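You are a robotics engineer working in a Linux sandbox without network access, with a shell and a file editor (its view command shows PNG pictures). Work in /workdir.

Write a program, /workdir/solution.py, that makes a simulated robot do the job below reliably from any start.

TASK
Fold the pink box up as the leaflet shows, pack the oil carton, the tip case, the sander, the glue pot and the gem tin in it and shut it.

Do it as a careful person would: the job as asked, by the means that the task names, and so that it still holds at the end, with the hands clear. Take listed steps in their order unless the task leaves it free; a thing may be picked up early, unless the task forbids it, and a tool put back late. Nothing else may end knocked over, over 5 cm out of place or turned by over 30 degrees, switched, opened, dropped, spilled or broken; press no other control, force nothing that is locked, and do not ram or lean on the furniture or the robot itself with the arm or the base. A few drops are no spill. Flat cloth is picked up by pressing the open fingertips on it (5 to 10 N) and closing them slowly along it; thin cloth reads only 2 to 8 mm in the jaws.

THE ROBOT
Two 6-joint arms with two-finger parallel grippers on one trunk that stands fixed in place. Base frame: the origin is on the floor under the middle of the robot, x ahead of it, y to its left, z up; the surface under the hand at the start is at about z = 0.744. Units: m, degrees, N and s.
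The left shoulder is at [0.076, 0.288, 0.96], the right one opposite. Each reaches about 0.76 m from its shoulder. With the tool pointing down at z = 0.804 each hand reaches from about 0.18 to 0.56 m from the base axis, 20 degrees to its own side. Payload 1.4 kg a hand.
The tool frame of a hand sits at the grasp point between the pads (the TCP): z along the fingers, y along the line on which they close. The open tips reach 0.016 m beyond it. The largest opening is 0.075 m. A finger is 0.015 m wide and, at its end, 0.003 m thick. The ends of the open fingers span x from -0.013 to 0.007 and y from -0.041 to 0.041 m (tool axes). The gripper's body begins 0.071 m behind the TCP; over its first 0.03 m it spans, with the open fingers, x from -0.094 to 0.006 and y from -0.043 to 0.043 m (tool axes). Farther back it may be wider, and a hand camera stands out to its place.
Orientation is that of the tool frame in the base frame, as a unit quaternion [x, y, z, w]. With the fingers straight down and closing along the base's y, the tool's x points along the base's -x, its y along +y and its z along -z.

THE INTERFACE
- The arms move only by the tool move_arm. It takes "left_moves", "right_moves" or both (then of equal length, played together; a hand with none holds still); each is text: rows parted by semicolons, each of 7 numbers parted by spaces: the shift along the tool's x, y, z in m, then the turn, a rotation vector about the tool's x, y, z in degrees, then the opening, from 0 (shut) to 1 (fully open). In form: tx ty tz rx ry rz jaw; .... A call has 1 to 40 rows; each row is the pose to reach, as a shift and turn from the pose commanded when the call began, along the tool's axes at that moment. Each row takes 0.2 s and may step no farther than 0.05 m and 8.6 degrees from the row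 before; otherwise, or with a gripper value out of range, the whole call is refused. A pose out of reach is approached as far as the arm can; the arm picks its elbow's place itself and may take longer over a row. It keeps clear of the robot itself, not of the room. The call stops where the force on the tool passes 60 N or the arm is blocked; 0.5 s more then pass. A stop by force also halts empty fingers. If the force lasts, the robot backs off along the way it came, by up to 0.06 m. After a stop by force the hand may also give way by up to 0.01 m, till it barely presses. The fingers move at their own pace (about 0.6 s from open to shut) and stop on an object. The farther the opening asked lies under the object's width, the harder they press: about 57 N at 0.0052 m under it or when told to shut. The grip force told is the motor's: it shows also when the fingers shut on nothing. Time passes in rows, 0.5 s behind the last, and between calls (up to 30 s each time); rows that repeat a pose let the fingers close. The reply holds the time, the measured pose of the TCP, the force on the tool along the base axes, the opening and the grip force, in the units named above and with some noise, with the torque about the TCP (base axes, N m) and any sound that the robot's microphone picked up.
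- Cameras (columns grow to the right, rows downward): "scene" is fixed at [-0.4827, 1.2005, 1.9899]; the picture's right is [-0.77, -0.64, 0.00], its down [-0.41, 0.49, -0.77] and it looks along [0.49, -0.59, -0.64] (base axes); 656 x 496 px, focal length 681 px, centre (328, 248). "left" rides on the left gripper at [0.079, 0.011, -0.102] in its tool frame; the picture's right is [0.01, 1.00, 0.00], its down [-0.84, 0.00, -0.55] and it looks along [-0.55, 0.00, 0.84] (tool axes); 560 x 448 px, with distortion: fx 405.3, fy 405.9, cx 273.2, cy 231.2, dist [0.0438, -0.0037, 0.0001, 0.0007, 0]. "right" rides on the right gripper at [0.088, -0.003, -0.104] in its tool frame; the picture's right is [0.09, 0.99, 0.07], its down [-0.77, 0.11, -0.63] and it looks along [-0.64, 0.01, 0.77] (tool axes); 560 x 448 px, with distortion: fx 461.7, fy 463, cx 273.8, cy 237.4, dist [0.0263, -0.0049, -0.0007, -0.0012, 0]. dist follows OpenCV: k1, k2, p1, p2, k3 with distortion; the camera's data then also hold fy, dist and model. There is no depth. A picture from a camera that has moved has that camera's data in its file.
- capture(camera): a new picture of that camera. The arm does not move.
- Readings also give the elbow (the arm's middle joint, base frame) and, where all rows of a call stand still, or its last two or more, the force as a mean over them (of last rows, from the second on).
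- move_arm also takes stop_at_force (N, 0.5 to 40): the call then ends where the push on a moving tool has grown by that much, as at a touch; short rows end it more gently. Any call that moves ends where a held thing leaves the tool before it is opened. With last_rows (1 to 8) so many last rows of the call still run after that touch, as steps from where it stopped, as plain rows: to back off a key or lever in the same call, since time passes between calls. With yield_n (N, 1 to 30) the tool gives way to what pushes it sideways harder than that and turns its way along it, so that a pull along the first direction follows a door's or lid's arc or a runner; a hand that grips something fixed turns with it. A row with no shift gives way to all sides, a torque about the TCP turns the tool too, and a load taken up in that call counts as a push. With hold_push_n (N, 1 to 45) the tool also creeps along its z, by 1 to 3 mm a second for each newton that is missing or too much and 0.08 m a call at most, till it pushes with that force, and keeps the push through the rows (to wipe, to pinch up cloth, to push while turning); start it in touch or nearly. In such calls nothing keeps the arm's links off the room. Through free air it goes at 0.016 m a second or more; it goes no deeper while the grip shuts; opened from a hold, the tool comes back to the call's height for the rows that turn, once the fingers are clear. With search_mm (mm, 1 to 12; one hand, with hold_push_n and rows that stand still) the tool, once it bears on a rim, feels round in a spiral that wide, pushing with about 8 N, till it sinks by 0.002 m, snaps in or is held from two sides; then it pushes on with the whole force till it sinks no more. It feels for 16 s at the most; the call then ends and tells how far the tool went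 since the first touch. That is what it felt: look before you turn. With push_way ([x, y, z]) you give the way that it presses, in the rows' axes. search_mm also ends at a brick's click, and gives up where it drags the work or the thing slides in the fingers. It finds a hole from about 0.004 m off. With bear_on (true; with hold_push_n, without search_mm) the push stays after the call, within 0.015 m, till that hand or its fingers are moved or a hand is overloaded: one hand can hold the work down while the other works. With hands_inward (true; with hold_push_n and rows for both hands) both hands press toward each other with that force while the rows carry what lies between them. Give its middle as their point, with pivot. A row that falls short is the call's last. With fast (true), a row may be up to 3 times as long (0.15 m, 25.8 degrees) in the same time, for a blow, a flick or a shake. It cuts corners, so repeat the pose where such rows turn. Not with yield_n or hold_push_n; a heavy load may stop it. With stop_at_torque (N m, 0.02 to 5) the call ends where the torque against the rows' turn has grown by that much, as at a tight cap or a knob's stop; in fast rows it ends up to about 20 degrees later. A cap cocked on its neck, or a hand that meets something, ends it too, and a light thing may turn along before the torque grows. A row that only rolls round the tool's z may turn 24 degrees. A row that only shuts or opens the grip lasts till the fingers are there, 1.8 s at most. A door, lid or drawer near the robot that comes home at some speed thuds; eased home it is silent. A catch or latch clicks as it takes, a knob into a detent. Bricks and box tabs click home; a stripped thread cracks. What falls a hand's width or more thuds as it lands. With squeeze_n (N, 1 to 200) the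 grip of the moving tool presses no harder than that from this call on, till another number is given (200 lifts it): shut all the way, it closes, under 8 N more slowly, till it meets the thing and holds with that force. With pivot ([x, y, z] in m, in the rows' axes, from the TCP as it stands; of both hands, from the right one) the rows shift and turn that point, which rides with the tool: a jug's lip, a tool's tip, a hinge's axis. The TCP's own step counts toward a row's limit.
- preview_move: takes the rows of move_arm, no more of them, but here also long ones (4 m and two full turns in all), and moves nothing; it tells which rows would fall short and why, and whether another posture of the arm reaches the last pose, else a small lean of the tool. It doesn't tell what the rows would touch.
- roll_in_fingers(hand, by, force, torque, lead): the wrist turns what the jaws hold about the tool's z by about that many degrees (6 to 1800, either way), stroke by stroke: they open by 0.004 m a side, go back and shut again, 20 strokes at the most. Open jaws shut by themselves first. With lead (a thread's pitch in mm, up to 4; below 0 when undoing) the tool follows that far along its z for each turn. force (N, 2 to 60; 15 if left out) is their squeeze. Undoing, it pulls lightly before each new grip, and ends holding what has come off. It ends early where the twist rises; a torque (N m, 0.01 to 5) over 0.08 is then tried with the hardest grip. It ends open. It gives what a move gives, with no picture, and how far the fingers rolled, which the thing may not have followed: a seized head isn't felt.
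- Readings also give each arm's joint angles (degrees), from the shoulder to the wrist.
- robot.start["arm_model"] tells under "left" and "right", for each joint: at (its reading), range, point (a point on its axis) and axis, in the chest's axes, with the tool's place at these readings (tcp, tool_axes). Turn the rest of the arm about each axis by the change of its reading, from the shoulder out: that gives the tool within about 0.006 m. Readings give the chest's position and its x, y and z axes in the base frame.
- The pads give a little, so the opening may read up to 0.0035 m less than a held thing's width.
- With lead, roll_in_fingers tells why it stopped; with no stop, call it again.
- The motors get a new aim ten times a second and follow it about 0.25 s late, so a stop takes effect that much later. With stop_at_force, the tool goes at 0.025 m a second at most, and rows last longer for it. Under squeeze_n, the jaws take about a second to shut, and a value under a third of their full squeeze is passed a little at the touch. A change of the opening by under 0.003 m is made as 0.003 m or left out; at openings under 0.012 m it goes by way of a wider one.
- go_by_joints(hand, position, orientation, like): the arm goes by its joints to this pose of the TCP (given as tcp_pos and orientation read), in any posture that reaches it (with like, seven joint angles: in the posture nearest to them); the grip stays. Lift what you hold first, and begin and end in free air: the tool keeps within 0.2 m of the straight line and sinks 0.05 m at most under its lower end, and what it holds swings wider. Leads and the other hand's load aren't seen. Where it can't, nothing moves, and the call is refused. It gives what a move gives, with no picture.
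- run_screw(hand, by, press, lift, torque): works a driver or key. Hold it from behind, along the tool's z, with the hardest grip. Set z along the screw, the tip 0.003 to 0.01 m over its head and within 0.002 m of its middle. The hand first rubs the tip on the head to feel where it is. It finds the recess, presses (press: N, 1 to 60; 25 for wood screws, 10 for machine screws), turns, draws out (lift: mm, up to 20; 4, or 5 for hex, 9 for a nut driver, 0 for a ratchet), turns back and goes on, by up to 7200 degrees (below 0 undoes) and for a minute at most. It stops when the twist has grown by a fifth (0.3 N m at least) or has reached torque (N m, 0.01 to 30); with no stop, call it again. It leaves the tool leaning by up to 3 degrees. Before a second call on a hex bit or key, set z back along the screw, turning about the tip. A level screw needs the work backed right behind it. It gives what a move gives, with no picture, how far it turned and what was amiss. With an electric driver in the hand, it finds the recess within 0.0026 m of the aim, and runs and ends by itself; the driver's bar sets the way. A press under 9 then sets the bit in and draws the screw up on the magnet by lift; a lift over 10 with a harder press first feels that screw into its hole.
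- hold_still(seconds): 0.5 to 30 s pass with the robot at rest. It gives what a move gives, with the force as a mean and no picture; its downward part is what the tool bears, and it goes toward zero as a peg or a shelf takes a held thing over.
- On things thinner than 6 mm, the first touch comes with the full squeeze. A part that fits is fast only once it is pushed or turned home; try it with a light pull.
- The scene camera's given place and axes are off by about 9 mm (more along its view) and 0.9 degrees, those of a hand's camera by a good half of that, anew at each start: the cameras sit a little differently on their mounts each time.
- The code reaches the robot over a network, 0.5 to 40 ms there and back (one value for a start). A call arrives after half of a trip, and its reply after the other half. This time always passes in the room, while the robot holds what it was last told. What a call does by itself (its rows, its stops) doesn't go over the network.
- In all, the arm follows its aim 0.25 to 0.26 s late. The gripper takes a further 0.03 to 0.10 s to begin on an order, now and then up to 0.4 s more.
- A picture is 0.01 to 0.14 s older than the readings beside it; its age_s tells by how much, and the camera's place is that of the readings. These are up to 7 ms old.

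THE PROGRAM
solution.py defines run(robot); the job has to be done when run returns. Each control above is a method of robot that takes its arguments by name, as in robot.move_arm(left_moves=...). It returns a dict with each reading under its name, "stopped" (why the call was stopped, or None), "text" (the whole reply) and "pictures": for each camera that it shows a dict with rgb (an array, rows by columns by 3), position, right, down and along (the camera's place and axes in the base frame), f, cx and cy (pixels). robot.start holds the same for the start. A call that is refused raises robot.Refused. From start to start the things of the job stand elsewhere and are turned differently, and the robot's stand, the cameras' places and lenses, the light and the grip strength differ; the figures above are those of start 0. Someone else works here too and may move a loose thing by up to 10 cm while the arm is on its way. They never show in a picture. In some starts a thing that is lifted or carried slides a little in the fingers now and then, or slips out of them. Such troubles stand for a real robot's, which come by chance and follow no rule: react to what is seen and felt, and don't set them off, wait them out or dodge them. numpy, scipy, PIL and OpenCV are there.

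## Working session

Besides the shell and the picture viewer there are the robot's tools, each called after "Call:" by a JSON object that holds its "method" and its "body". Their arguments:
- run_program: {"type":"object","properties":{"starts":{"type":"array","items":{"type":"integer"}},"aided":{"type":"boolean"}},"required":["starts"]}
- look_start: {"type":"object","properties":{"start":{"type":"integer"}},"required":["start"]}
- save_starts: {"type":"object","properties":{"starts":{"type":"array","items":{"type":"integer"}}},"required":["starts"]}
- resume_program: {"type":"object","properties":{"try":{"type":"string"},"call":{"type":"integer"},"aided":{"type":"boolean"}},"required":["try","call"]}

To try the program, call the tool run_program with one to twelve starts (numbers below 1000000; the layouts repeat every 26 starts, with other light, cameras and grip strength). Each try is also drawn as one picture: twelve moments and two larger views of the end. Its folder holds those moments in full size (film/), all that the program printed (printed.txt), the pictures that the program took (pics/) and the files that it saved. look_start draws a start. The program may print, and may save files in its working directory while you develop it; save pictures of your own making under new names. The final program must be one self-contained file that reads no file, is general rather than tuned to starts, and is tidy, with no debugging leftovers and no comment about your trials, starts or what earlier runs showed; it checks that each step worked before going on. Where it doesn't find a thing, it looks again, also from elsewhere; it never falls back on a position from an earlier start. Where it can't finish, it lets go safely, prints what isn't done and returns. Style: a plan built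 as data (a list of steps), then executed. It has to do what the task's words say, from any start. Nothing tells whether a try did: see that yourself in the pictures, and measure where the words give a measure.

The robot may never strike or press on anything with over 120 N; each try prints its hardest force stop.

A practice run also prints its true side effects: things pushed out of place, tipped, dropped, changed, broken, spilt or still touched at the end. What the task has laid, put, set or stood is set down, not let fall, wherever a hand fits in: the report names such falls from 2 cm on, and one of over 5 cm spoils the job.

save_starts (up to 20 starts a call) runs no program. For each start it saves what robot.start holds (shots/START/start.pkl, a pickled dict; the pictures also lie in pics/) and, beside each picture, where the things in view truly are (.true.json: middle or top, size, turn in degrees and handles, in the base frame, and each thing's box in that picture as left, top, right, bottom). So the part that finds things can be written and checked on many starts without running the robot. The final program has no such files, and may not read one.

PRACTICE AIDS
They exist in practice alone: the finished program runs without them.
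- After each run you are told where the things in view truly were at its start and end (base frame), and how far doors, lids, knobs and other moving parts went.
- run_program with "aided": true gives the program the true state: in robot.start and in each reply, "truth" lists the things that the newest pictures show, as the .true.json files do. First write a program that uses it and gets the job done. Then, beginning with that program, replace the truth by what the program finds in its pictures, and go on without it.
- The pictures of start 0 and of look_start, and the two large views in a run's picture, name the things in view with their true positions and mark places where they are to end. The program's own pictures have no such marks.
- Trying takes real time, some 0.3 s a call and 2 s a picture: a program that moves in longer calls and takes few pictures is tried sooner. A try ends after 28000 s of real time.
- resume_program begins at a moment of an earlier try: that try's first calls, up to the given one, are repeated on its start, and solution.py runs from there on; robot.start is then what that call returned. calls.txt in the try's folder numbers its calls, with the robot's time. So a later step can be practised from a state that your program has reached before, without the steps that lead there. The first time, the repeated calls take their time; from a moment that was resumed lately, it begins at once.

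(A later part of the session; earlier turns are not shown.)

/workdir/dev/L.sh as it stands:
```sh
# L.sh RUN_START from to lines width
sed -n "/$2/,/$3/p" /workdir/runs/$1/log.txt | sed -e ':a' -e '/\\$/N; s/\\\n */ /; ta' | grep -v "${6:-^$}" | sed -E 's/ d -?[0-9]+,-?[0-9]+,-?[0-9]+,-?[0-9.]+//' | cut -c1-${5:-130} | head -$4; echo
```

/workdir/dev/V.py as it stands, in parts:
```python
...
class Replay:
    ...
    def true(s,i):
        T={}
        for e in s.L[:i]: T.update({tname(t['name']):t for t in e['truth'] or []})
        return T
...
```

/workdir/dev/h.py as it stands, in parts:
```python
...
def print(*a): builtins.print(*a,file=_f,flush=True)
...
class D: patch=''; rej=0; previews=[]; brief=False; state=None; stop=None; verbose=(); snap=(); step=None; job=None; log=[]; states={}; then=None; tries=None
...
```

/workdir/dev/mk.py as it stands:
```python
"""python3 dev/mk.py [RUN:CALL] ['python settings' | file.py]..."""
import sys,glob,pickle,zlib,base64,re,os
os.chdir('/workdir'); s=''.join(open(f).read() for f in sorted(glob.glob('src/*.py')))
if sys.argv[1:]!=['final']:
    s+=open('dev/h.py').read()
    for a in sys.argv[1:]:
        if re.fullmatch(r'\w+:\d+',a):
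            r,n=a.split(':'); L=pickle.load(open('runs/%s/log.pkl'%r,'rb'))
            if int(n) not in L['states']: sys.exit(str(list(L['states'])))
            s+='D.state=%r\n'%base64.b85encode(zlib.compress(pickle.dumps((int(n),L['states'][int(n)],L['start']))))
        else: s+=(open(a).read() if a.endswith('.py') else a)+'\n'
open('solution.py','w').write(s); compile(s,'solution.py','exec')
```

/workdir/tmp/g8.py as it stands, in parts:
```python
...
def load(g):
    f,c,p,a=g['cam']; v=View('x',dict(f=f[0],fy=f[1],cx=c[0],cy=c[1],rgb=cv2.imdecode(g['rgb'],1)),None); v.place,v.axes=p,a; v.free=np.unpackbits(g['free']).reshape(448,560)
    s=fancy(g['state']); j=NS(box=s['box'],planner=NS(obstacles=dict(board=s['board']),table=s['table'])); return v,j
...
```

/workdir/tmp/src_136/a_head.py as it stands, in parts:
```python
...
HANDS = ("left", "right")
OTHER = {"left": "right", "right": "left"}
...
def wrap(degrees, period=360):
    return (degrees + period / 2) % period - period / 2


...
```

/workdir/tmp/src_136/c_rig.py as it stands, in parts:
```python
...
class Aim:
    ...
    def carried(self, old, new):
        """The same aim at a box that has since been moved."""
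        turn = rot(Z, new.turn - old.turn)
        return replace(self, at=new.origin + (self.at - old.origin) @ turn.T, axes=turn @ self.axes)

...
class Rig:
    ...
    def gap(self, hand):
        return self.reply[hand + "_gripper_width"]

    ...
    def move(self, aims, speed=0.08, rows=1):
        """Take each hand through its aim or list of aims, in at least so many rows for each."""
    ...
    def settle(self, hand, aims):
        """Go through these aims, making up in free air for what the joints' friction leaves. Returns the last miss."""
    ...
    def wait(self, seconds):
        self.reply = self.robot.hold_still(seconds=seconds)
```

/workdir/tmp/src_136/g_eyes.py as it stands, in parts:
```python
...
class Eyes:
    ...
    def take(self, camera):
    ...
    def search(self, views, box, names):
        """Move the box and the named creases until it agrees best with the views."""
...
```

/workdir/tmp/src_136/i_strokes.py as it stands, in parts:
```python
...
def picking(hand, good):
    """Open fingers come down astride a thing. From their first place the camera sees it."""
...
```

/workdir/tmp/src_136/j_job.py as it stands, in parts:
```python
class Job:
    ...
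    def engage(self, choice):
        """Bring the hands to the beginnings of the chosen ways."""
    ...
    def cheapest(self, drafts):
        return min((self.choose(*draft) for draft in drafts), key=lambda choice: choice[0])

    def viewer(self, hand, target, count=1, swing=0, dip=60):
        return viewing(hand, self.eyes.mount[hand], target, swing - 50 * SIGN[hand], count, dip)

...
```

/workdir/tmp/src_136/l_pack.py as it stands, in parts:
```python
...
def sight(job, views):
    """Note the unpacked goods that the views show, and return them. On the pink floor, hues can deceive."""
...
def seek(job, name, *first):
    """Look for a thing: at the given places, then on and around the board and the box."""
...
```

```bash
cd /workdir; sed -n '1062,1073p' runs/136_start68/calls.txt; grep -h "oil [-0-9,]* IN" runs/13[56]_*/log.txt | cut -c1-110; grep -l crack runs/*/log.txt; ls runs/136_start68; grep -n "def picking" -A42 src/i_strokes.py
```

```text
1062 1325.7 s capture
1063 1325.7 s capture
1064 1325.8 s capture
1065 1325.9 s capture
1066 1327.4 s move_arm
1067 1328.5 s move_arm
1068 1329.7 s move_arm
1069 1334.8 s move_arm
1070 1336.6 s move_arm
1071 1340.5 s move_arm
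1072 1342.5 s move_arm
1073 1343.8 s move_arm
  sight v236 oil -5,-3,-1 IN -19,34
  sight v267 oil 4,-1,1 IN 26,31
  sight v234 oil -9,3,-0 IN 31,39
  sight v209 oil -4,2,0 IN 28,-41
  sight v255 oil -2,-1,-0 IN 29,31
  sight v197 oil -4,1,1 IN -19,40
  sight v215 oil -5,1,0 IN 29,-35
  sight v194 oil -5,-5,-1 IN 30,-43
  sight v218 oil -6,2,-0 IN -20,41
  sight v191 oil -6,-4,-0 IN 31,-44
  sight v206 oil 4,-1,-0 IN -23,39
  sight v234 oil 5,2,0 IN 30,-44
  sight v212 oil 0,-6,-1 IN -20,39
  sight v259 oil 0,4,-0 IN -23,37
  sight v224 san -12,-10,2 glu -13,-5,0 oil -13,-3,0 IN 30,-41
  sight v197 oil -4,-4,-0 IN 26,-45
  sight v286 oil 8,-3,-0 IN -20,38
  sight v203 oil 4,-3,0 IN 29,-47
  sight v338 oil -6,-3,-1 IN 30,-45
runs/118_start44/log.txt
runs/136_start68/log.txt
calls.txt
film
film.png
log.pkl
log.txt
pics
printed.txt
solution.py
185:def picking(hand, good):
186-    """Open fingers come down astride a thing. From their first place the camera sees it."""
187-    choices = (range(0, 360, 20), (0,), (0,)) if good.round else ((0, 180), range(-12, 13, 6), (0, -12, 12))
188-    turn, roll, along, aside, lean = grid(*choices, (0, -4, 4), range(-20, 31, 10))
189-    frame, local = rot(Z, good.turn + turn), np.c_[along, aside, 9 + abs(roll) / 3 + abs(lean) / 10] / 1000
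190-    aim = Aim(good.origin + np.einsum("nij,nj->ni", frame, local), frame @ rot(X, roll) @ rot(Y, lean) @ DOWN,
191-              (good.width + 0.019) / OPENING, point=TIP - [0.001, 0, 0.006])
192-    aims = [replace(aim.shifted(aim.axes @ [0.025, 0, -0.07]), jaw=1), aim.shifted(0.04 * Z), aim.shifted(0.022 * Z), aim]
193-    return Stroke(hand, aims, (lean / 100) ** 2 + (roll / 14) ** 2 + (along / 45) ** 2 + (aside / 15) ** 2, ("board", "floor"))
194-
195-
196-def packing(hand, good, box, slots):
197-    """Pick a thing up, lift it over the walls and lower it into one of these slots."""
198-    pick = picking(hand, good)
199-    index, slot, flip, tilt = grid(range(len(pick.cost)), range(len(slots)), (0, 180), (0, -10, 10))
200-    aims, frame = [aim.pick(index) for aim in pick.aims], rot(Z, box.turn)
201-    grasp = aims[-1]
202-    turn = rot(Z, flip - heading(grasp.axes[..., 1].T))
203-    held = np.einsum("nij,nj->ni", turn, grasp.at - good.origin) * (1 - X)
204-    laid = Aim(box.place("floor", slots[slot] + held), frame @ turn @ grasp.axes @ rot(Y, tilt),
205-               (good.width + 0.012) / OPENING, point=grasp.point)
206-    aims += [backed(grasp, 0.085), laid.shifted(0.08 * Z), laid.shifted(0.025 * Z), laid]
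207-    return replace(pick, aims=aims, cost=pick.cost[index] + (tilt / 18) ** 2)
208-
209-
210-def raking(hand, name, good, by, cost):
211-    """Shut fingertips come down behind a thing and draw it along."""
212-    azimuth, tilt, roll = grid(range(-60, 61, 10), range(10, 61, 5), range(-90, 91, 15))
213-    behind = ((good.origin - good.corners) @ unit(by)).max() + 0.026
214-    aim = Aim(good.origin - behind * unit(by) + 0.008 * Z, attitude(heading(-by) + azimuth, tilt, roll))
215-    end = aim.shifted(by + 0.008 * unit(by))
216-    return Stroke(hand, [backed(aim.shifted(0.03 * Z), 0.04), aim.shifted(0.02 * Z), aim, end, end.shifted(0.05 * Z)],
217-                  cost + (tilt / 60) ** 2 + (azimuth / 150) ** 2, ("board", name))
218-
219-
220-def viewing(hand, mount, target, azimuth, count=1, dip=60):
221-    """The hand's camera looks down at a target, toward an azimuth if it can."""
222-    lean, yaw, distance = grid(range(len(LEANS)), range(-180, 180, 20), (0.3, 0.35, 0.4))
223-    axes = leaning(lean, yaw)
224-    sight = axes @ mount[1] @ unit(Z - 0.15 * Y)
225-    cost = ((sight - attitude(azimuth, 90 - dip)[:, 2]) ** 2).sum(1) + abs(distance - 0.35)
226-    return Stroke(hand, [Aim(target - sight * distance[:, None], axes, 1, point=mount[0])] * count, cost, margin=0.04)
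```

```bash
cd /workdir && for d in runs/118_start44 runs/13[56]_*; do echo -n "${d:5} "; bash dev/L.sh ${d:5} '== oil carton' '== lid' 400 250 | grep -B1 "oil [-0-9,]* IN" | grep "gap\|crack" | sed 's/sight.*//' | tr '\n' ' '; echo; done; python3 - <<'E'
import json,glob
for s in (16,18):
    for t in json.load(open(glob.glob(f'/workdir/shots/{s}/pics/*scene*.true.json')[0])):
        if t['name'] in('oil carton','tip case','sander','glue pot','gem tin'): print(s,{k:v for k,v in t.items() if k in('name','size','tilt')})
E
```

```text
118_start44     settle -0,0,0 e -2,-1,-1  !! 683 heard: crack     gap 28.3  gap 28.3  settle 0,0,0 e -2,-2,1   
135_start26     settle 0,0,0 e -2,-0,0  gap 31.3  gap 31.3  settle 0,0,0 e -3,-4,0   
135_start29     settle 0,0,0 e 1,-2,1  gap 30.7  gap 30.7  settle 0,0,0 e -3,-3,1   
135_start31     settle 0,0,0 e -2,0,0  gap 27.5  gap 27.5  settle 1,2,0 e -2,-1,-0   
135_start37     settle 0,0,0 e 0,-2,0  gap 28.1  gap 28.1  settle 0,0,0 e -1,1,1   
135_start41     settle 0,0,0 e -0,0,0  gap 31.1  gap 31.1  settle 0,0,0 e -3,-5,1   
135_start48 
135_start54     settle 0,0,0 e -0,-1,-0  gap 29.1  gap 29.1  settle 0,0,0 e -2,-1,2   
135_start56     settle -0,1,0 e -1,1,-2  gap 31.3  gap 31.3  settle 1,1,0 e 0,-0,2   
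135_start64     settle 0,0,0 e -0,1,1  gap 30.8  gap 30.2  settle 0,0,0 e -3,-2,4   
135_start69     settle 0,0,0 e -1,0,-1  gap 27.4  gap 27.4  settle 0,0,0 e -1,-0,2   
136_start52     settle 0,0,0 e -0,-0,0  gap 30.7  gap 30.7  settle 0,0,0 e -2,-3,-2   
136_start59     settle 0,0,0 e -1,-0,-1  gap 27.2  gap 27.2  settle 0,0,0 e -2,-2,2   
136_start61     settle 0,0,0 e -1,-0,-1  gap 27.7  gap 27.7  settle 2,0,0 e 0,-0,-1   
136_start65     settle 0,0,0 e -0,-1,-1  gap 29.7  gap 30.1  settle 2,2,0 e 0,-1,3   
136_start68     settle 0,0,0 e -1,1,2  !! 1069 heard: crack     gap 25.2  gap 25.2  settle 0,0,0 e -5,1,-2   
136_start71     settle 0,0,0 e -2,1,-2  gap 29.3  gap 29.3  settle 0,0,0 e -0,-1,2   
136_start72     settle 0,0,0 e -0,-0,-0  gap 30.9  gap 30.9  settle 0,0,0 e -1,-1,-0   
136_start74     settle -3,-1,-7 e 3,1,4  gap 29.1  gap 29.1  settle 0,1,0 e 0,-0,4   
136_start75     settle 0,0,0 e -1,1,0  gap 28.1  gap 28.1  settle 0,0,0 e -2,-1,1   
136_start76     settle 0,0,0 e -1,1,1  gap 29.2  gap 29.2  settle 1,1,0 e 0,-0,2   Traceback (most recent call last):
  File "<stdin>", line 4, in <module>
TypeError: string indices must be integers, not 'str'
```

```bash
cd /workdir && python3 - <<'E'
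import pickle,glob,re
for f in ['runs/118_start44']+sorted(glob.glob('runs/13[56]_*')):
    P=pickle.load(open(f+'/log.pkl','rb')); W={}
    for e in P['log']:
        for t in e['truth'] or []:
            if t['name'] in('oil carton','tip case','sander','glue pot','gem tin'): W[t['name'][:3]]=t
    txt=open(f+'/log.txt').read().replace('\\\n',' '); o=[]
    for blk in txt.split('> stow')[1:]:
        h=re.search(r'\.stand (\w)',blk); g=re.search(r'gap ([\d.]+).*?sight v\d+.*?(\w+) [-\d,]+ IN',blk,re.S)
        if h and g: o.append('%s %s %+.1f'%(g[2],h[1].upper() if h[1]=='l' else 'r',float(g[1])-1000*sorted(W[g[2]]['size'])[1]))
    print(f[5:],' | '.join(o))
print(W['oil'])
E
```

```text
118_start44 glu r -1.3 | gem r -1.5 | san r +0.1 | tip r +0.3 | oil r -1.7
135_start26 gem r -1.4 | glu r -0.8 | tip r +0.3 | oil r -0.7
135_start29 gem r -0.9 | glu r -1.0 | tip r -0.3 | oil r +0.7 | san r +0.8
135_start31 gem r -0.8 | glu r -0.4 | san r -0.1 | tip r +0.6 | oil r -0.5
135_start37 oil r +0.1 | tip r +0.4 | gem r -0.7 | san L -0.1 | glu r -1.2
135_start41 glu r -0.9 | tip r -0.1 | gem r -1.1 | san r +1.3 | oil r +0.1
135_start48 
135_start54 oil r -0.9 | tip r -0.5 | san r +0.2 | glu r -1.0 | gem r -0.4
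135_start56 oil r -0.7 | tip r -0.3 | san r +0.5 | glu r -0.4 | gem r -1.1
135_start64 oil r +0.8 | tip r -0.6 | san r +1.2 | glu r -1.1 | gem r -1.0
135_start69 oil r -0.6 | tip r +0.2 | san r +1.0 | glu r -1.0 | gem r -0.4
136_start52 oil r -1.3 | tip r +0.1 | san r +0.2 | glu r -1.2 | gem r -1.3
136_start59 oil r -1.8 | tip r +0.5 | san r +0.4 | glu r -1.3 | gem r -1.1
136_start61 glu r -0.9 | gem r -0.8 | san r +0.2 | tip r -0.5 | oil r -0.3
136_start65 oil r -1.3 | tip r +1.9 | san r +1.1 | glu r -0.6 | gem r -1.3
136_start68 glu r -1.0 | gem r -0.8 | san r +0.2 | tip L -0.4 | oil L -4.8
136_start71 oil r -0.7 | tip L +0.3 | san L +0.6 | glu r -1.1 | gem L -1.3
136_start72 oil r -0.1 | tip r -0.1 | san r -0.5 | glu r -1.2 | gem r -0.8
136_start74 oil r +0.1
136_start75 oil r -0.9 | tip r -0.2 | san L -0.5 | glu r -0.9 | gem r -0.3
136_start76 oil r -0.8 | tip r +0.7 | san r +0.2 | gem r -0.4 | glu r -0.4
{'name': 'oil carton', 'centre': [0.456, 0.118, 0.748], 'size': [0.069, 0.03, 0.019], 'yaw': -19.0, 'tilt': 0, 'foot_top_z': [0.738, 0.757]}
```

```bash
cd /workdir && cat > dev/e60.py <<'E'
D.stop='left side and right side'
def then(job):
    rig=job.rig; name='oil carton'; seek(job,name); planned=job.goods[name]
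    hand,way,_=job.engage(job.cheapest(([job.box]*4,[picking(h,planned),job.viewer(OTHER[h],job.box.origin,4)]) for h in HANDS))
    sight(job,[job.eyes.take(hand)]); good=job.goods[name]
    good=replace(good,turn=planned.turn+wrap(good.turn-planned.turn,180))
    _,above,hover,grasp=(a.carried(planned,good) for a in way)
    rig.move({hand:above}); rig.settle(hand,[hover,grasp]); op=rig.aim[hand]
    for sq in (2,3,4,5,6,7,7.9,9,10,12,14,16,18,21,25,30):
        rig.squeeze=sq; o=[]
        for k in range(3):
            t=rig.reply['t']
            if MODE=='ramp': rig.move({hand:[replace(op,jaw=0)]*2},rows=8)
            elif MODE=='slow': rig.move({hand:[replace(op,jaw=0)]},rows=39)
            else: rig.move({hand:[replace(op,jaw=0)]*12})
            o.append('%.1f/%.1f'%(rig.gap(hand)*1000,rig.reply[hand+'_grip_force'])); dt=rig.reply['t']-t
            if 'crack' in rig.reply['text']: print(hand,sq,*o,'CRACK'); return
            rig.move({hand:op},rows=3)
        print(sq,*o,'%.1fs'%dt)
D.then=then
E
python3 dev/mk.py "MODE='ramp'" dev/e60.py
```

```text
(no output)
```

Call:
{"method": "run_program", "body": {"starts": [68,44], "aided": true}}

```text
start 68: the program ran to its end; ended at 65 s after 75 calls; force stops 0; side effects: kit oil broken; kit oil is still touched; picture: runs/137_start68/film.png
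truly, at the start (base frame, m): pink box middle [0.443, 0.248, 0.735], turned -100.0 degrees; oil carton middle [0.475, 0.006, 0.753], turned 3.0 degrees; pink box inside top [0.445, 0.248, 0.737], turned -100.0 degrees; tip case middle [0.451, -0.056, 0.75], turned 158.0 degrees; sander middle [0.409, -0.113, 0.752], turned -175.0 degrees; glue pot middle [0.366, -0.218, 0.751], turned -100.0 degrees; gem tin middle [0.434, -0.16, 0.752], turned 41.0 degrees; pink box front wall middle [0.344, 0.265, 0.735], turned to -0.0 degrees (shut 90.0, open 0.0); pink box wall top middle [0.317, 0.27, 0.735], turned to -0.0 degrees (shut 90.0, open 0.0); pink box right front ear middle [0.321, 0.147, 0.735], turned to -0.0 degrees (shut 90.0, open 0.0); pink box inner wall middle [0.29, 0.275, 0.735], turned to -0.0 degrees (shut 90.0, open 0.0); pink box right side middle [0.422, 0.129, 0.735], turned to 0.0 degrees (shut 90.0, open 0.0); kit goods board middle [0.435, -0.109, 0.738], turned -17.0 degrees; pink box left front ear middle [0.363, 0.384, 0.735], turned to -0.0 degrees (shut 90.0, open 0.0); pink box left side middle [0.464, 0.367, 0.735], turned to 0.0 degrees (shut 90.0, open 0.0); pink box back wall middle [0.542, 0.23, 0.735], turned to -0.0 degrees (shut 90.0, open 0.0)
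truly, at the end (base frame, m): pink box middle [0.443, 0.248, 0.735], turned -100.0 degrees; oil carton middle [0.475, 0.007, 0.753], turned 3.0 degrees; pink box inside top [0.445, 0.248, 0.737], turned -100.0 degrees; tip case middle [0.451, -0.056, 0.75], turned 158.0 degrees; kit goods board middle [0.435, -0.108, 0.738], turned -17.0 degrees; pink box right back ear middle [0.521, 0.112, 0.735], turned to 0.0 degrees (shut 90.0, open 0.0); pink box right side middle [0.422, 0.129, 0.735], turned to 0.0 degrees (shut 90.0, open 0.0); pink box left front ear middle [0.363, 0.384, 0.735], turned to -0.0 degrees (shut 90.0, open 0.0); pink box right lid wing middle [0.62, 0.105, 0.735], turned to 0.0 degrees (shut 90.0, open 0.0); pink box front wall middle [0.344, 0.265, 0.735], turned to -0.0 degrees (shut 90.0, open 0.0); pink box wall top middle [0.317, 0.27, 0.735], turned to -0.0 degrees (shut 90.0, open 0.0); pink box inner wall middle [0.29, 0.275, 0.735], turned to -0.0 degrees (shut 90.0, open 0.0); pink box right front ear middle [0.321, 0.147, 0.735], turned to -0.0 degrees (shut 90.0, open 0.0); pink box left side middle [0.464, 0.367, 0.735], turned to 0.0 degrees (shut 90.0, open 0.0); pink box back wall middle [0.542, 0.23, 0.735], turned to -0.0 degrees (shut 90.0, open 0.0); pink box lid middle [0.636, 0.214, 0.735], turned to -0.0 degrees (shut 90.0, open 0.0)
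truly, parts that move: pink box front wall turns from 90 (shut) to 0 (open) degrees: -0 at the start, -0 to -0 on the way, -0 at the end; pink box wall top turns from 90 (shut) to 0 (open) degrees: -0 at the start, -0 to -0 on the way, -0 at the end; pink box right front ear turns from 90 (shut) to 0 (open) degrees: -0 at the start, -0 to -0 on the way, -0 at the end; pink box inner wall turns from 90 (shut) to 0 (open) degrees: -0 at the start, -0 to -0 on the way, -0 at the end; pink box right side turns from 90 (shut) to 0 (open) degrees: 0 at the start, 0 to 0 on the way, 0 at the end; pink box left front ear turns from 90 (shut) to 0 (open) degrees: -0 at the start, -0 to -0 on the way, -0 at the end; pink box left side turns from 90 (shut) to 0 (open) degrees: 0 at the start, 0 to 0 on the way, 0 at the end; pink box back wall turns from 90 (shut) to 0 (open) degrees: -0 at the start, -0 to -0 on the way, -0 at the end

start 44: the program ran to its end; ended at 117 s after 94 calls; force stops 0; side effects: kit oil broken; kit oil is still touched; picture: runs/137_start44/film.png
truly, at the start (base frame, m): pink box middle [0.424, 0.254, 0.744], turned -100.0 degrees; oil carton middle [0.626, -0.046, 0.761], turned 86.0 degrees; pink box inside top [0.426, 0.253, 0.746], turned -100.0 degrees; tip case middle [0.578, -0.074, 0.76], turned -89.0 degrees; sander middle [0.507, -0.103, 0.761], turned -74.0 degrees; glue pot middle [0.402, -0.1, 0.761], turned -8.0 degrees; gem tin middle [0.463, -0.101, 0.761], turned -28.0 degrees; pink box right front ear middle [0.303, 0.152, 0.744], turned to -0.0 degrees (shut 90.0, open 0.0); pink box right side middle [0.404, 0.135, 0.744], turned to 0.0 degrees (shut 90.0, open 0.0); pink box front wall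 middle [0.325, 0.271, 0.744], turned to -0.0 degrees (shut 90.0, open 0.0); pink box wall top middle [0.298, 0.275, 0.744], turned to -0.0 degrees (shut 90.0, open 0.0); pink box inner wall middle [0.271, 0.28, 0.744], turned to -0.0 degrees (shut 90.0, open 0.0); kit goods board middle [0.515, -0.09, 0.748], turned -81.0 degrees; pink box right back ear middle [0.502, 0.118, 0.744], turned to 0.0 degrees (shut 90.0, open 0.0); pink box back wall middle [0.523, 0.237, 0.744], turned to -0.0 degrees (shut 90.0, open 0.0); pink box left front ear middle [0.344, 0.39, 0.744], turned to -0.0 degrees (shut 90.0, open 0.0)
truly, at the end (base frame, m): pink box middle [0.424, 0.254, 0.744], turned -100.0 degrees; oil carton middle [0.632, -0.04, 0.762], turned 87.0 degrees; pink box inside top [0.426, 0.253, 0.746], turned -100.0 degrees; tip case middle [0.576, -0.073, 0.76], turned -89.0 degrees; sander middle [0.505, -0.102, 0.761], turned -74.0 degrees; gem tin middle [0.461, -0.101, 0.761], turned -27.0 degrees; kit goods board middle [0.513, -0.089, 0.748], turned -80.0 degrees; pink box right lid wing middle [0.602, 0.111, 0.744], turned to 0.0 degrees (shut 90.0, open 0.0); pink box right back ear middle [0.502, 0.118, 0.744], turned to 0.0 degrees (shut 90.0, open 0.0); pink box front wall middle [0.325, 0.271, 0.744], turned to -0.0 degrees (shut 90.0, open 0.0); pink box wall top middle [0.298, 0.275, 0.744], turned to -0.0 degrees (shut 90.0, open 0.0); pink t-shirt middle [0.794, -0.192, 0.786], its own corners (two of the hem, then the upper outer ends) [[0.7, -0.203, 0.746], [0.803, -0.173, 0.744], [0.717, -0.323, 0.755], [0.723, -0.134, 0.744]], the middle of its top edge [0.905, -0.22, 0.747], 12% lying open; pink box left front ear middle [0.344, 0.39,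 0.744], turned to -0.0 degrees (shut 90.0, open 0.0); pink box inner wall middle [0.271, 0.28, 0.744], turned to -0.0 degrees (shut 90.0, open 0.0); pink box left side middle [0.445, 0.373, 0.744], turned to 0.0 degrees (shut 90.0, open 0.0); pink box lid flap middle [0.707, 0.205, 0.744], turned to 0.0 degrees (shut 90.0, open 0.0)
truly, parts that move: pink box right front ear turns from 90 (shut) to 0 (open) degrees: -0 at the start, -0 to -0 on the way, -0 at the end; pink box right side turns from 90 (shut) to 0 (open) degrees: 0 at the start, 0 to 0 on the way, 0 at the end; pink box front wall turns from 90 (shut) to 0 (open) degrees: -0 at the start, -0 to -0 on the way, -0 at the end; pink box wall top turns from 90 (shut) to 0 (open) degrees: -0 at the start, -0 to -0 on the way, -0 at the end; pink box inner wall turns from 90 (shut) to 0 (open) degrees: -0 at the start, -0 to -0 on the way, -0 at the end; pink box right back ear turns from 90 (shut) to 0 (open) degrees: 0 at the start, 0 to 0 on the way, 0 at the end; pink box back wall turns from 90 (shut) to 0 (open) degrees: -0 at the start, -0 to -0 on the way, -0 at the end; pink box left front ear turns from 90 (shut) to 0 (open) degrees: -0 at the start, -0 to -0 on the way, -0 at the end
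```

```bash
cd /workdir && for d in runs/137_*; do sed -n '/== end/,$p' $d/log.txt | cut -c1-150; done; python3 dev/mk.py "MODE='step'" dev/e60.py
```

```text
== end #49 t30 cpu9
  sight v28 gem -8,-0,0 glu -8,-0,0 tip -9,1,1 san -8,2,1
  sight v31 oil -10,-1,2 tip -10,-1,0 san -8,-1,1
  sight v32 oil -9,7,1
    settle 1,1,2 e 0,1,-0 \
2 30.1/6.1 30.8/4.7 30.4/2.2 4.3s
3 30.4/6.3 30.4/5.4 28.7/6.3 4.3s
4 29.7/6.0 29.7/7.0 29.7/6.9 4.3s
5 29.7/5.5 29.4/4.2 29.7/2.8 4.3s
  !! 94 heard: crack
right 6 22.0/4.4 CRACK
== then #94
== end #49 t30 cpu9
  sight v28 gem -2,1,0 tip -3,1,-0 san -2,0,0
  sight v31 oil -1,3,-0 tip -0,2,0
  sight v32 oil -3,2,0 tip -5,3,1
    settle 0,0,0 e 0,0,-1 \
  !! 75 heard: crack
right 2 26.6/5.4 26.8/2.3 25.8/3.1 CRACK
== then #75
```

```bash
cd /workdir && sed -i 's/for sq in (2,3,4,5,6,7,7.9,9,10,12,14,16,18,21,25,30)/for sq in (3,4,5,6,7,7.9,9,10,12,14,16,18,21,25,30)/; s/for k in range(3)/for k in range(6)/' dev/e60.py && python3 dev/mk.py "MODE='step'" dev/e60.py
```

```text
(no output)
```

Call:
{"method": "run_program", "body": {"starts": [68,44], "aided": true}}

```text
start 68: the program ran to its end; ended at 52 s after 71 calls; force stops 0; side effects: kit oil broken; kit oil is still touched; picture: runs/138_start68/film.png
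truly, at the start (base frame, m): pink box middle [0.443, 0.248, 0.735], turned -100.0 degrees; oil carton middle [0.475, 0.006, 0.753], turned 3.0 degrees; pink box inside top [0.445, 0.248, 0.737], turned -100.0 degrees; tip case middle [0.451, -0.056, 0.75], turned 158.0 degrees; sander middle [0.409, -0.113, 0.752], turned -175.0 degrees; glue pot middle [0.366, -0.218, 0.751], turned -100.0 degrees; gem tin middle [0.434, -0.16, 0.752], turned 41.0 degrees; pink box front wall middle [0.344, 0.265, 0.735], turned to -0.0 degrees (shut 90.0, open 0.0); pink box wall top middle [0.317, 0.27, 0.735], turned to -0.0 degrees (shut 90.0, open 0.0); pink box right front ear middle [0.321, 0.147, 0.735], turned to -0.0 degrees (shut 90.0, open 0.0); pink box inner wall middle [0.29, 0.275, 0.735], turned to -0.0 degrees (shut 90.0, open 0.0); pink box right side middle [0.422, 0.129, 0.735], turned to 0.0 degrees (shut 90.0, open 0.0); kit goods board middle [0.435, -0.109, 0.738], turned -17.0 degrees; pink box left front ear middle [0.363, 0.384, 0.735], turned to -0.0 degrees (shut 90.0, open 0.0); pink box left side middle [0.464, 0.367, 0.735], turned to 0.0 degrees (shut 90.0, open 0.0); pink box back wall middle [0.542, 0.23, 0.735], turned to -0.0 degrees (shut 90.0, open 0.0)
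truly, at the end (base frame, m): pink box middle [0.443, 0.248, 0.735], turned -100.0 degrees; oil carton middle [0.476, 0.007, 0.753], turned 3.0 degrees; pink box inside top [0.445, 0.248, 0.737], turned -100.0 degrees; tip case middle [0.451, -0.056, 0.75], turned 158.0 degrees; kit goods board middle [0.435, -0.109, 0.738], turned -17.0 degrees; pink box right back ear middle [0.521, 0.112, 0.735], turned to 0.0 degrees (shut 90.0, open 0.0); pink box right side middle [0.422, 0.129, 0.735], turned to 0.0 degrees (shut 90.0, open 0.0); pink box left front ear middle [0.363, 0.384, 0.735], turned to -0.0 degrees (shut 90.0, open 0.0); pink box right lid wing middle [0.62, 0.105, 0.735], turned to 0.0 degrees (shut 90.0, open 0.0); pink box front wall middle [0.344, 0.265, 0.735], turned to -0.0 degrees (shut 90.0, open 0.0); pink box wall top middle [0.317, 0.27, 0.735], turned to -0.0 degrees (shut 90.0, open 0.0); pink box inner wall middle [0.29, 0.275, 0.735], turned to -0.0 degrees (shut 90.0, open 0.0); pink box right front ear middle [0.321, 0.147, 0.735], turned to -0.0 degrees (shut 90.0, open 0.0); pink box left side middle [0.464, 0.367, 0.735], turned to 0.0 degrees (shut 90.0, open 0.0); pink box back wall middle [0.542, 0.23, 0.735], turned to -0.0 degrees (shut 90.0, open 0.0); pink box lid middle [0.636, 0.214, 0.735], turned to -0.0 degrees (shut 90.0, open 0.0)
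truly, parts that move: pink box front wall turns from 90 (shut) to 0 (open) degrees: -0 at the start, -0 to -0 on the way, -0 at the end; pink box wall top turns from 90 (shut) to 0 (open) degrees: -0 at the start, -0 to -0 on the way, -0 at the end; pink box right front ear turns from 90 (shut) to 0 (open) degrees: -0 at the start, -0 to -0 on the way, -0 at the end; pink box inner wall turns from 90 (shut) to 0 (open) degrees: -0 at the start, -0 to -0 on the way, -0 at the end; pink box right side turns from 90 (shut) to 0 (open) degrees: 0 at the start, 0 to 0 on the way, 0 at the end; pink box left front ear turns from 90 (shut) to 0 (open) degrees: -0 at the start, -0 to -0 on the way, -0 at the end; pink box left side turns from 90 (shut) to 0 (open) degrees: 0 at the start, 0 to 0 on the way, 0 at the end; pink box back wall turns from 90 (shut) to 0 (open) degrees: -0 at the start, -0 to -0 on the way, -0 at the end

start 44: the program ran to its end; ended at 121 s after 96 calls; force stops 0; side effects: kit oil broken; kit oil is still touched; picture: runs/138_start44/film.png
truly, at the start (base frame, m): pink box middle [0.424, 0.254, 0.744], turned -100.0 degrees; oil carton middle [0.626, -0.046, 0.761], turned 86.0 degrees; pink box inside top [0.426, 0.253, 0.746], turned -100.0 degrees; tip case middle [0.578, -0.074, 0.76], turned -89.0 degrees; sander middle [0.507, -0.103, 0.761], turned -74.0 degrees; glue pot middle [0.402, -0.1, 0.761], turned -8.0 degrees; gem tin middle [0.463, -0.101, 0.761], turned -28.0 degrees; pink box right front ear middle [0.303, 0.152, 0.744], turned to -0.0 degrees (shut 90.0, open 0.0); pink box right side middle [0.404, 0.135, 0.744], turned to 0.0 degrees (shut 90.0, open 0.0); pink box front wall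 middle [0.325, 0.271, 0.744], turned to -0.0 degrees (shut 90.0, open 0.0); pink box wall top middle [0.298, 0.275, 0.744], turned to -0.0 degrees (shut 90.0, open 0.0); pink box inner wall middle [0.271, 0.28, 0.744], turned to -0.0 degrees (shut 90.0, open 0.0); kit goods board middle [0.515, -0.09, 0.748], turned -81.0 degrees; pink box right back ear middle [0.502, 0.118, 0.744], turned to 0.0 degrees (shut 90.0, open 0.0); pink box back wall middle [0.523, 0.237, 0.744], turned to -0.0 degrees (shut 90.0, open 0.0); pink box left front ear middle [0.344, 0.39, 0.744], turned to -0.0 degrees (shut 90.0, open 0.0)
truly, at the end (base frame, m): pink box middle [0.424, 0.254, 0.744], turned -100.0 degrees; oil carton middle [0.632, -0.041, 0.762], turned 86.0 degrees; pink box inside top [0.426, 0.253, 0.746], turned -100.0 degrees; tip case middle [0.578, -0.074, 0.76], turned -89.0 degrees; sander middle [0.507, -0.103, 0.761], turned -74.0 degrees; gem tin middle [0.463, -0.101, 0.761], turned -28.0 degrees; kit goods board middle [0.515, -0.09, 0.748], turned -81.0 degrees; pink box right lid wing middle [0.602, 0.111, 0.744], turned to 0.0 degrees (shut 90.0, open 0.0); pink box front wall middle [0.325, 0.271, 0.744], turned to -0.0 degrees (shut 90.0, open 0.0); pink t-shirt middle [0.794, -0.192, 0.786], its own corners (two of the hem, then the upper outer ends) [[0.7, -0.203, 0.746], [0.803, -0.173, 0.744], [0.717, -0.323, 0.755], [0.723, -0.134, 0.744]], the middle of its top edge [0.905, -0.22, 0.747], 12% lying open; pink box wall top middle [0.298, 0.275, 0.744], turned to -0.0 degrees (shut 90.0, open 0.0); pink box right back ear middle [0.502, 0.118, 0.744], turned to 0.0 degrees (shut 90.0, open 0.0); pink box left front ear middle [0.344, 0.39,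 0.744], turned to -0.0 degrees (shut 90.0, open 0.0); pink box inner wall middle [0.271, 0.28, 0.744], turned to -0.0 degrees (shut 90.0, open 0.0); pink box left side middle [0.445, 0.373, 0.744], turned to 0.0 degrees (shut 90.0, open 0.0); pink box right front ear middle [0.303, 0.152, 0.744], turned to -0.0 degrees (shut 90.0, open 0.0)
truly, parts that move: pink box right front ear turns from 90 (shut) to 0 (open) degrees: -0 at the start, -0 to -0 on the way, -0 at the end; pink box right side turns from 90 (shut) to 0 (open) degrees: 0 at the start, 0 to 0 on the way, 0 at the end; pink box front wall turns from 90 (shut) to 0 (open) degrees: -0 at the start, -0 to -0 on the way, -0 at the end; pink box wall top turns from 90 (shut) to 0 (open) degrees: -0 at the start, -0 to -0 on the way, -0 at the end; pink box inner wall turns from 90 (shut) to 0 (open) degrees: -0 at the start, -0 to -0 on the way, -0 at the end; pink box right back ear turns from 90 (shut) to 0 (open) degrees: 0 at the start, 0 to 0 on the way, 0 at the end; pink box back wall turns from 90 (shut) to 0 (open) degrees: -0 at the start, -0 to -0 on the way, -0 at the end; pink box left front ear turns from 90 (shut) to 0 (open) degrees: -0 at the start, -0 to -0 on the way, -0 at the end
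```

```bash
cd /workdir && for d in runs/138_*; do sed -n '/settle/,$p' $d/log.txt | cut -c1-150; done; python3 dev/mk.py "MODE='slow'" dev/e60.py
```

```text
    settle 2,0,4 e 0,-1,0 \
3 30.1/6.1 30.1/6.0 29.7/6.4 29.7/5.8 30.1/6.9 30.4/2.8 4.0s
4 30.4/6.0 30.1/4.4 30.1/5.4 28.7/7.1 28.0/7.6 27.6/8.1 4.4s
  !! 96 heard: crack
right 5 27.6/6.6 18.5/4.4 CRACK
== then #96
    settle 0,0,0 e 0,0,0 \
  !! 71 heard: crack
right 3 26.2/3.1 CRACK
== then #71
```

```bash
cd /workdir && cat > dev/e61.py <<'E'
D.stop='left side and right side'
def then(job):
    rig=job.rig; name='oil carton'; seek(job,name); planned=job.goods[name]
    hand,way,_=job.engage(job.cheapest(([job.box]*4,[picking(h,planned),job.viewer(OTHER[h],job.box.origin,4)]) for h in HANDS))
    sight(job,[job.eyes.take(hand)]); good=job.goods[name]; print('width',good.width,rig.robot.T[name]['size'])
    good=replace(good,turn=planned.turn+wrap(good.turn-planned.turn,180))
    _,above,hover,grasp=(a.carried(planned,good) for a in way)
    rig.move({hand:above}); rig.settle(hand,[hover,grasp]); op=rig.aim[hand]
    for w in np.arange(33,15,-1.):
        o=[]
        for k in range(3):
            t=rig.reply['t']
            rig.move({hand:[replace(op,jaw=w/75)]*2},rows=(1,4,8)[k])
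            o.append('%.1f/%.1f'%(rig.gap(hand)*1000,rig.reply[hand+'_grip_force'])); dt=rig.reply['t']-t
            if 'crack' in rig.reply['text']: print(hand,w,*o,'CRACK'); return
            rig.wait(1); o.append('(%.1f/%.1f)'%(rig.gap(hand)*1000,rig.reply[hand+'_grip_force']))
            if 'crack' in rig.reply['text']: print(hand,w,*o,'CRACK'); return
            rig.move({hand:op},rows=3)
        print(w,*o,'%.1fs'%dt)
D.then=then
E
python3 dev/mk.py dev/e61.py
```

```text
(no output)
```

Call:
{"method": "run_program", "body": {"starts": [68,44], "aided": true}}

```text
start 68: the program ran to its end; ended at 210 s after 161 calls; force stops 0; side effects: kit oil broken; kit oil is still touched; picture: runs/139_start68/film.png
truly, at the start (base frame, m): pink box middle [0.443, 0.248, 0.735], turned -100.0 degrees; oil carton middle [0.475, 0.006, 0.753], turned 3.0 degrees; pink box inside top [0.445, 0.248, 0.737], turned -100.0 degrees; tip case middle [0.451, -0.056, 0.75], turned 158.0 degrees; sander middle [0.409, -0.113, 0.752], turned -175.0 degrees; glue pot middle [0.366, -0.218, 0.751], turned -100.0 degrees; gem tin middle [0.434, -0.16, 0.752], turned 41.0 degrees; pink box front wall middle [0.344, 0.265, 0.735], turned to -0.0 degrees (shut 90.0, open 0.0); pink box wall top middle [0.317, 0.27, 0.735], turned to -0.0 degrees (shut 90.0, open 0.0); pink box right front ear middle [0.321, 0.147, 0.735], turned to -0.0 degrees (shut 90.0, open 0.0); pink box inner wall middle [0.29, 0.275, 0.735], turned to -0.0 degrees (shut 90.0, open 0.0); pink box right side middle [0.422, 0.129, 0.735], turned to 0.0 degrees (shut 90.0, open 0.0); kit goods board middle [0.435, -0.109, 0.738], turned -17.0 degrees; pink box left front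 ear middle [0.363, 0.384, 0.735], turned to -0.0 degrees (shut 90.0, open 0.0); pink box left side middle [0.464, 0.367, 0.735], turned to 0.0 degrees (shut 90.0, open 0.0); pink box back wall middle [0.542, 0.23, 0.735], turned to -0.0 degrees (shut 90.0, open 0.0)
truly, at the end (base frame, m): pink box middle [0.443, 0.248, 0.735], turned -100.0 degrees; oil carton middle [0.477, 0.007, 0.753], turned 3.0 degrees; pink box inside top [0.445, 0.248, 0.737], turned -100.0 degrees; tip case middle [0.452, -0.051, 0.75], turned 158.0 degrees; kit goods board middle [0.436, -0.099, 0.738], turned -17.0 degrees; pink box right back ear middle [0.521, 0.112, 0.735], turned to 0.0 degrees (shut 90.0, open 0.0); pink box right side middle [0.422, 0.129, 0.735], turned to 0.0 degrees (shut 90.0, open 0.0); pink box left front ear middle [0.363, 0.384, 0.735], turned to -0.0 degrees (shut 90.0, open 0.0); pink box right lid wing middle [0.62, 0.105, 0.735], turned to 0.0 degrees (shut 90.0, open 0.0); pink box front wall middle [0.344, 0.265, 0.735], turned to -0.0 degrees (shut 90.0, open 0.0); pink box wall top middle [0.317, 0.27, 0.735], turned to -0.0 degrees (shut 90.0, open 0.0); pink box inner wall middle [0.29, 0.275, 0.735], turned to -0.0 degrees (shut 90.0, open 0.0); pink box right front ear middle [0.321, 0.147, 0.735], turned to -0.0 degrees (shut 90.0, open 0.0); pink box left side middle [0.464, 0.367, 0.735], turned to 0.0 degrees (shut 90.0, open 0.0); pink box back wall middle [0.542, 0.23, 0.735], turned to -0.0 degrees (shut 90.0, open 0.0); pink box lid middle [0.636, 0.214, 0.735], turned to -0.0 degrees (shut 90.0, open 0.0)
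truly, parts that move: pink box front wall turns from 90 (shut) to 0 (open) degrees: -0 at the start, -0 to -0 on the way, -0 at the end; pink box wall top turns from 90 (shut) to 0 (open) degrees: -0 at the start, -0 to -0 on the way, -0 at the end; pink box right front ear turns from 90 (shut) to 0 (open) degrees: -0 at the start, -0 to -0 on the way, -0 at the end; pink box inner wall turns from 90 (shut) to 0 (open) degrees: -0 at the start, -0 to -0 on the way, -0 at the end; pink box right side turns from 90 (shut) to 0 (open) degrees: 0 at the start, 0 to 0 on the way, 0 at the end; pink box left front ear turns from 90 (shut) to 0 (open) degrees: -0 at the start, -0 to -0 on the way, -0 at the end; pink box left side turns from 90 (shut) to 0 (open) degrees: 0 at the start, 0 to 0 on the way, 0 at the end; pink box back wall turns from 90 (shut) to 0 (open) degrees: -0 at the start, -0 to -0 on the way, -0 at the end

start 44: the program ran to its end; ended at 121 s after 110 calls; force stops 0; side effects: kit oil broken; the hand isn't clear of kit oil; picture: runs/139_start44/film.png
truly, at the start (base frame, m): pink box middle [0.424, 0.254, 0.744], turned -100.0 degrees; oil carton middle [0.626, -0.046, 0.761], turned 86.0 degrees; pink box inside top [0.426, 0.253, 0.746], turned -100.0 degrees; tip case middle [0.578, -0.074, 0.76], turned -89.0 degrees; sander middle [0.507, -0.103, 0.761], turned -74.0 degrees; glue pot middle [0.402, -0.1, 0.761], turned -8.0 degrees; gem tin middle [0.463, -0.101, 0.761], turned -28.0 degrees; pink box right front ear middle [0.303, 0.152, 0.744], turned to -0.0 degrees (shut 90.0, open 0.0); pink box right side middle [0.404, 0.135, 0.744], turned to 0.0 degrees (shut 90.0, open 0.0); pink box front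 wall middle [0.325, 0.271, 0.744], turned to -0.0 degrees (shut 90.0, open 0.0); pink box wall top middle [0.298, 0.275, 0.744], turned to -0.0 degrees (shut 90.0, open 0.0); pink box inner wall middle [0.271, 0.28, 0.744], turned to -0.0 degrees (shut 90.0, open 0.0); kit goods board middle [0.515, -0.09, 0.748], turned -81.0 degrees; pink box right back ear middle [0.502, 0.118, 0.744], turned to 0.0 degrees (shut 90.0, open 0.0); pink box back wall middle [0.523, 0.237, 0.744], turned to -0.0 degrees (shut 90.0, open 0.0); pink box left front ear middle [0.344, 0.39, 0.744], turned to -0.0 degrees (shut 90.0, open 0.0)
truly, at the end (base frame, m): pink box middle [0.424, 0.254, 0.744], turned -100.0 degrees; oil carton middle [0.631, -0.043, 0.761], turned 88.0 degrees; pink box inside top [0.426, 0.253, 0.746], turned -100.0 degrees; tip case middle [0.573, -0.072, 0.76], turned -89.0 degrees; sander middle [0.501, -0.101, 0.761], turned -73.0 degrees; gem tin middle [0.458, -0.101, 0.761], turned -27.0 degrees; kit goods board middle [0.508, -0.088, 0.748], turned -80.0 degrees; pink box right lid wing middle [0.602, 0.111, 0.744], turned to 0.0 degrees (shut 90.0, open 0.0); pink box right back ear middle [0.502, 0.118, 0.744], turned to 0.0 degrees (shut 90.0, open 0.0); pink box front wall middle [0.325, 0.271, 0.744], turned to -0.0 degrees (shut 90.0, open 0.0); pink box wall top middle [0.298, 0.275, 0.744], turned to -0.0 degrees (shut 90.0, open 0.0); pink t-shirt middle [0.794, -0.192, 0.786], its own corners (two of the hem, then the upper outer ends) [[0.7, -0.203, 0.746], [0.803, -0.173, 0.744], [0.717, -0.323, 0.755], [0.723, -0.134, 0.744]], the middle of its top edge [0.905, -0.22, 0.747], 12% lying open; pink box left front ear middle [0.344,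 0.39, 0.744], turned to -0.0 degrees (shut 90.0, open 0.0); pink box inner wall middle [0.271, 0.28, 0.744], turned to -0.0 degrees (shut 90.0, open 0.0); pink box left side middle [0.445, 0.373, 0.744], turned to 0.0 degrees (shut 90.0, open 0.0); pink box right front ear middle [0.303, 0.152, 0.744], turned to -0.0 degrees (shut 90.0, open 0.0)
truly, parts that move: pink box right front ear turns from 90 (shut) to 0 (open) degrees: -0 at the start, -0 to -0 on the way, -0 at the end; pink box right side turns from 90 (shut) to 0 (open) degrees: 0 at the start, 0 to 0 on the way, 0 at the end; pink box front wall turns from 90 (shut) to 0 (open) degrees: -0 at the start, -0 to -0 on the way, -0 at the end; pink box wall top turns from 90 (shut) to 0 (open) degrees: -0 at the start, -0 to -0 on the way, -0 at the end; pink box inner wall turns from 90 (shut) to 0 (open) degrees: -0 at the start, -0 to -0 on the way, -0 at the end; pink box right back ear turns from 90 (shut) to 0 (open) degrees: 0 at the start, 0 to 0 on the way, 0 at the end; pink box back wall turns from 90 (shut) to 0 (open) degrees: -0 at the start, -0 to -0 on the way, -0 at the end; pink box left front ear turns from 90 (shut) to 0 (open) degrees: -0 at the start, -0 to -0 on the way, -0 at the end
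```

```bash
cd /workdir && ls runs | tail -3; for d in $(ls -d runs/* | tail -2); do sed -n '/^width/,$p' $d/log.txt | cut -c1-150; done
```

```text
138_start68
139_start44
139_start68
width 0.029725516 [0.07, 0.03, 0.018]
    settle 1,-0,0 e 0,-1,-1 \
33.0 32.9/0.0 (32.9/0.0) 32.9/0.1 (32.9/0.0) 32.9/0.0 (32.9/0.1) 3.7s
32.0 32.2/2.1 (32.2/1.5) 30.8/6.6 (30.8/6.7) 31.8/0.3 (31.8/0.5) 3.7s
31.0 30.8/1.0 (30.8/1.5) 31.5/2.5 (31.5/2.3) 30.1/7.3 (30.1/7.2) 4.0s
30.0 30.4/1.8 (30.4/2.7) 29.0/7.6 (29.0/7.7) 30.4/1.0 (30.4/1.1) 8.6s
  !! 106 stopped in row 2 (right hand): the held thing left the tool; the commanded pose is now the measured one
  !! 110 heard: crack
right 29.0 28.3/7.7 (28.3/8.2) 29.0/0.1 CRACK
== then #110
width 0.030355295 [0.07, 0.03, 0.019]
    settle 0,0,0 e 0,-0,-0 \
33.0 32.8/0.2 (32.8/0.0) 32.8/0.0 (32.8/0.0) 33.2/0.1 (33.2/0.0) 3.8s
32.0 32.2/0.0 (32.2/0.0) 32.2/0.0 (32.2/0.0) 31.2/0.1 (31.2/0.0) 3.8s
31.0 31.2/0.1 (31.2/0.1) 31.2/0.1 (31.2/0.0) 31.2/0.1 (31.2/0.1) 3.8s
30.0 30.0/0.2 (30.0/0.2) 30.0/0.1 (30.0/0.1) 29.6/2.3 (29.6/2.7) 3.9s
29.0 29.2/4.1 (29.2/4.5) 28.4/11.0 (28.4/10.4) 29.2/3.2 (29.2/3.3) 3.8s
28.0 29.0/4.6 (29.0/5.1) 28.8/5.6 (28.8/5.1) 28.8/5.3 (28.8/5.4) 3.8s
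27.0 28.6/9.1 (28.6/9.8) 28.6/10.8 (28.6/10.5) 28.4/11.2 (28.4/11.0) 3.8s
26.0 27.6/12.5 (27.6/11.7) 27.6/11.6 (27.6/11.4) 27.6/11.5 (27.6/10.7) 3.8s
25.0 27.0/12.7 (27.0/13.0) 27.2/11.4 (27.2/11.8) 26.4/13.4 (26.4/13.0) 3.8s
24.0 26.0/13.8 (26.0/14.0) 26.2/11.7 (26.2/11.8) 25.8/14.5 (25.8/15.0) 3.7s
  !! 161 heard: crack
right 23.0 25.6/14.7 CRACK
== then #161
```

```bash
cd /workdir && cat > dev/e62.py <<'E'
D.stop='left side and right side'
def then(job):
    rig=job.rig; name='oil carton'; seek(job,name); planned=job.goods[name]
    hand,way,_=job.engage(job.cheapest(([job.box]*4,[picking(h,planned),job.viewer(OTHER[h],job.box.origin,4)]) for h in HANDS))
    sight(job,[job.eyes.take(hand)]); good=job.goods[name]; print('width',good.width,rig.robot.T[name]['size'],hand)
    good=replace(good,turn=planned.turn+wrap(good.turn-planned.turn,180))
    _,above,hover,grasp=(a.carried(planned,good) for a in way)
    rig.move({hand:above}); rig.settle(hand,[hover,grasp]); op=rig.aim[hand]; w=good.width*1000
    J=lambda x: replace(op,jaw=x/75)
    def R(): return '%.1f/%.1f'%(rig.gap(hand)*1000,rig.reply[hand+'_grip_force'])+('CRACK' if 'crack' in rig.reply['text'] else '')
    for sq in (3,4,5,6,7,9,12,16,200):
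        rig.squeeze=sq; o=[]
        for k in range(6):
            rig.move({hand:J(w+7+k/2)},rows=6)
            rig.move({hand:J(w-8)},rows=24); o.append(R())
            if k%2: rig.move({hand:[J(0)]*5}); o.append('>'+R())
            if 'CRACK' in ''.join(o): print(sq,*o); return
        print(sq,*o)
D.then=then
E
python3 dev/mk.py dev/e62.py
```

```text
(no output)
```

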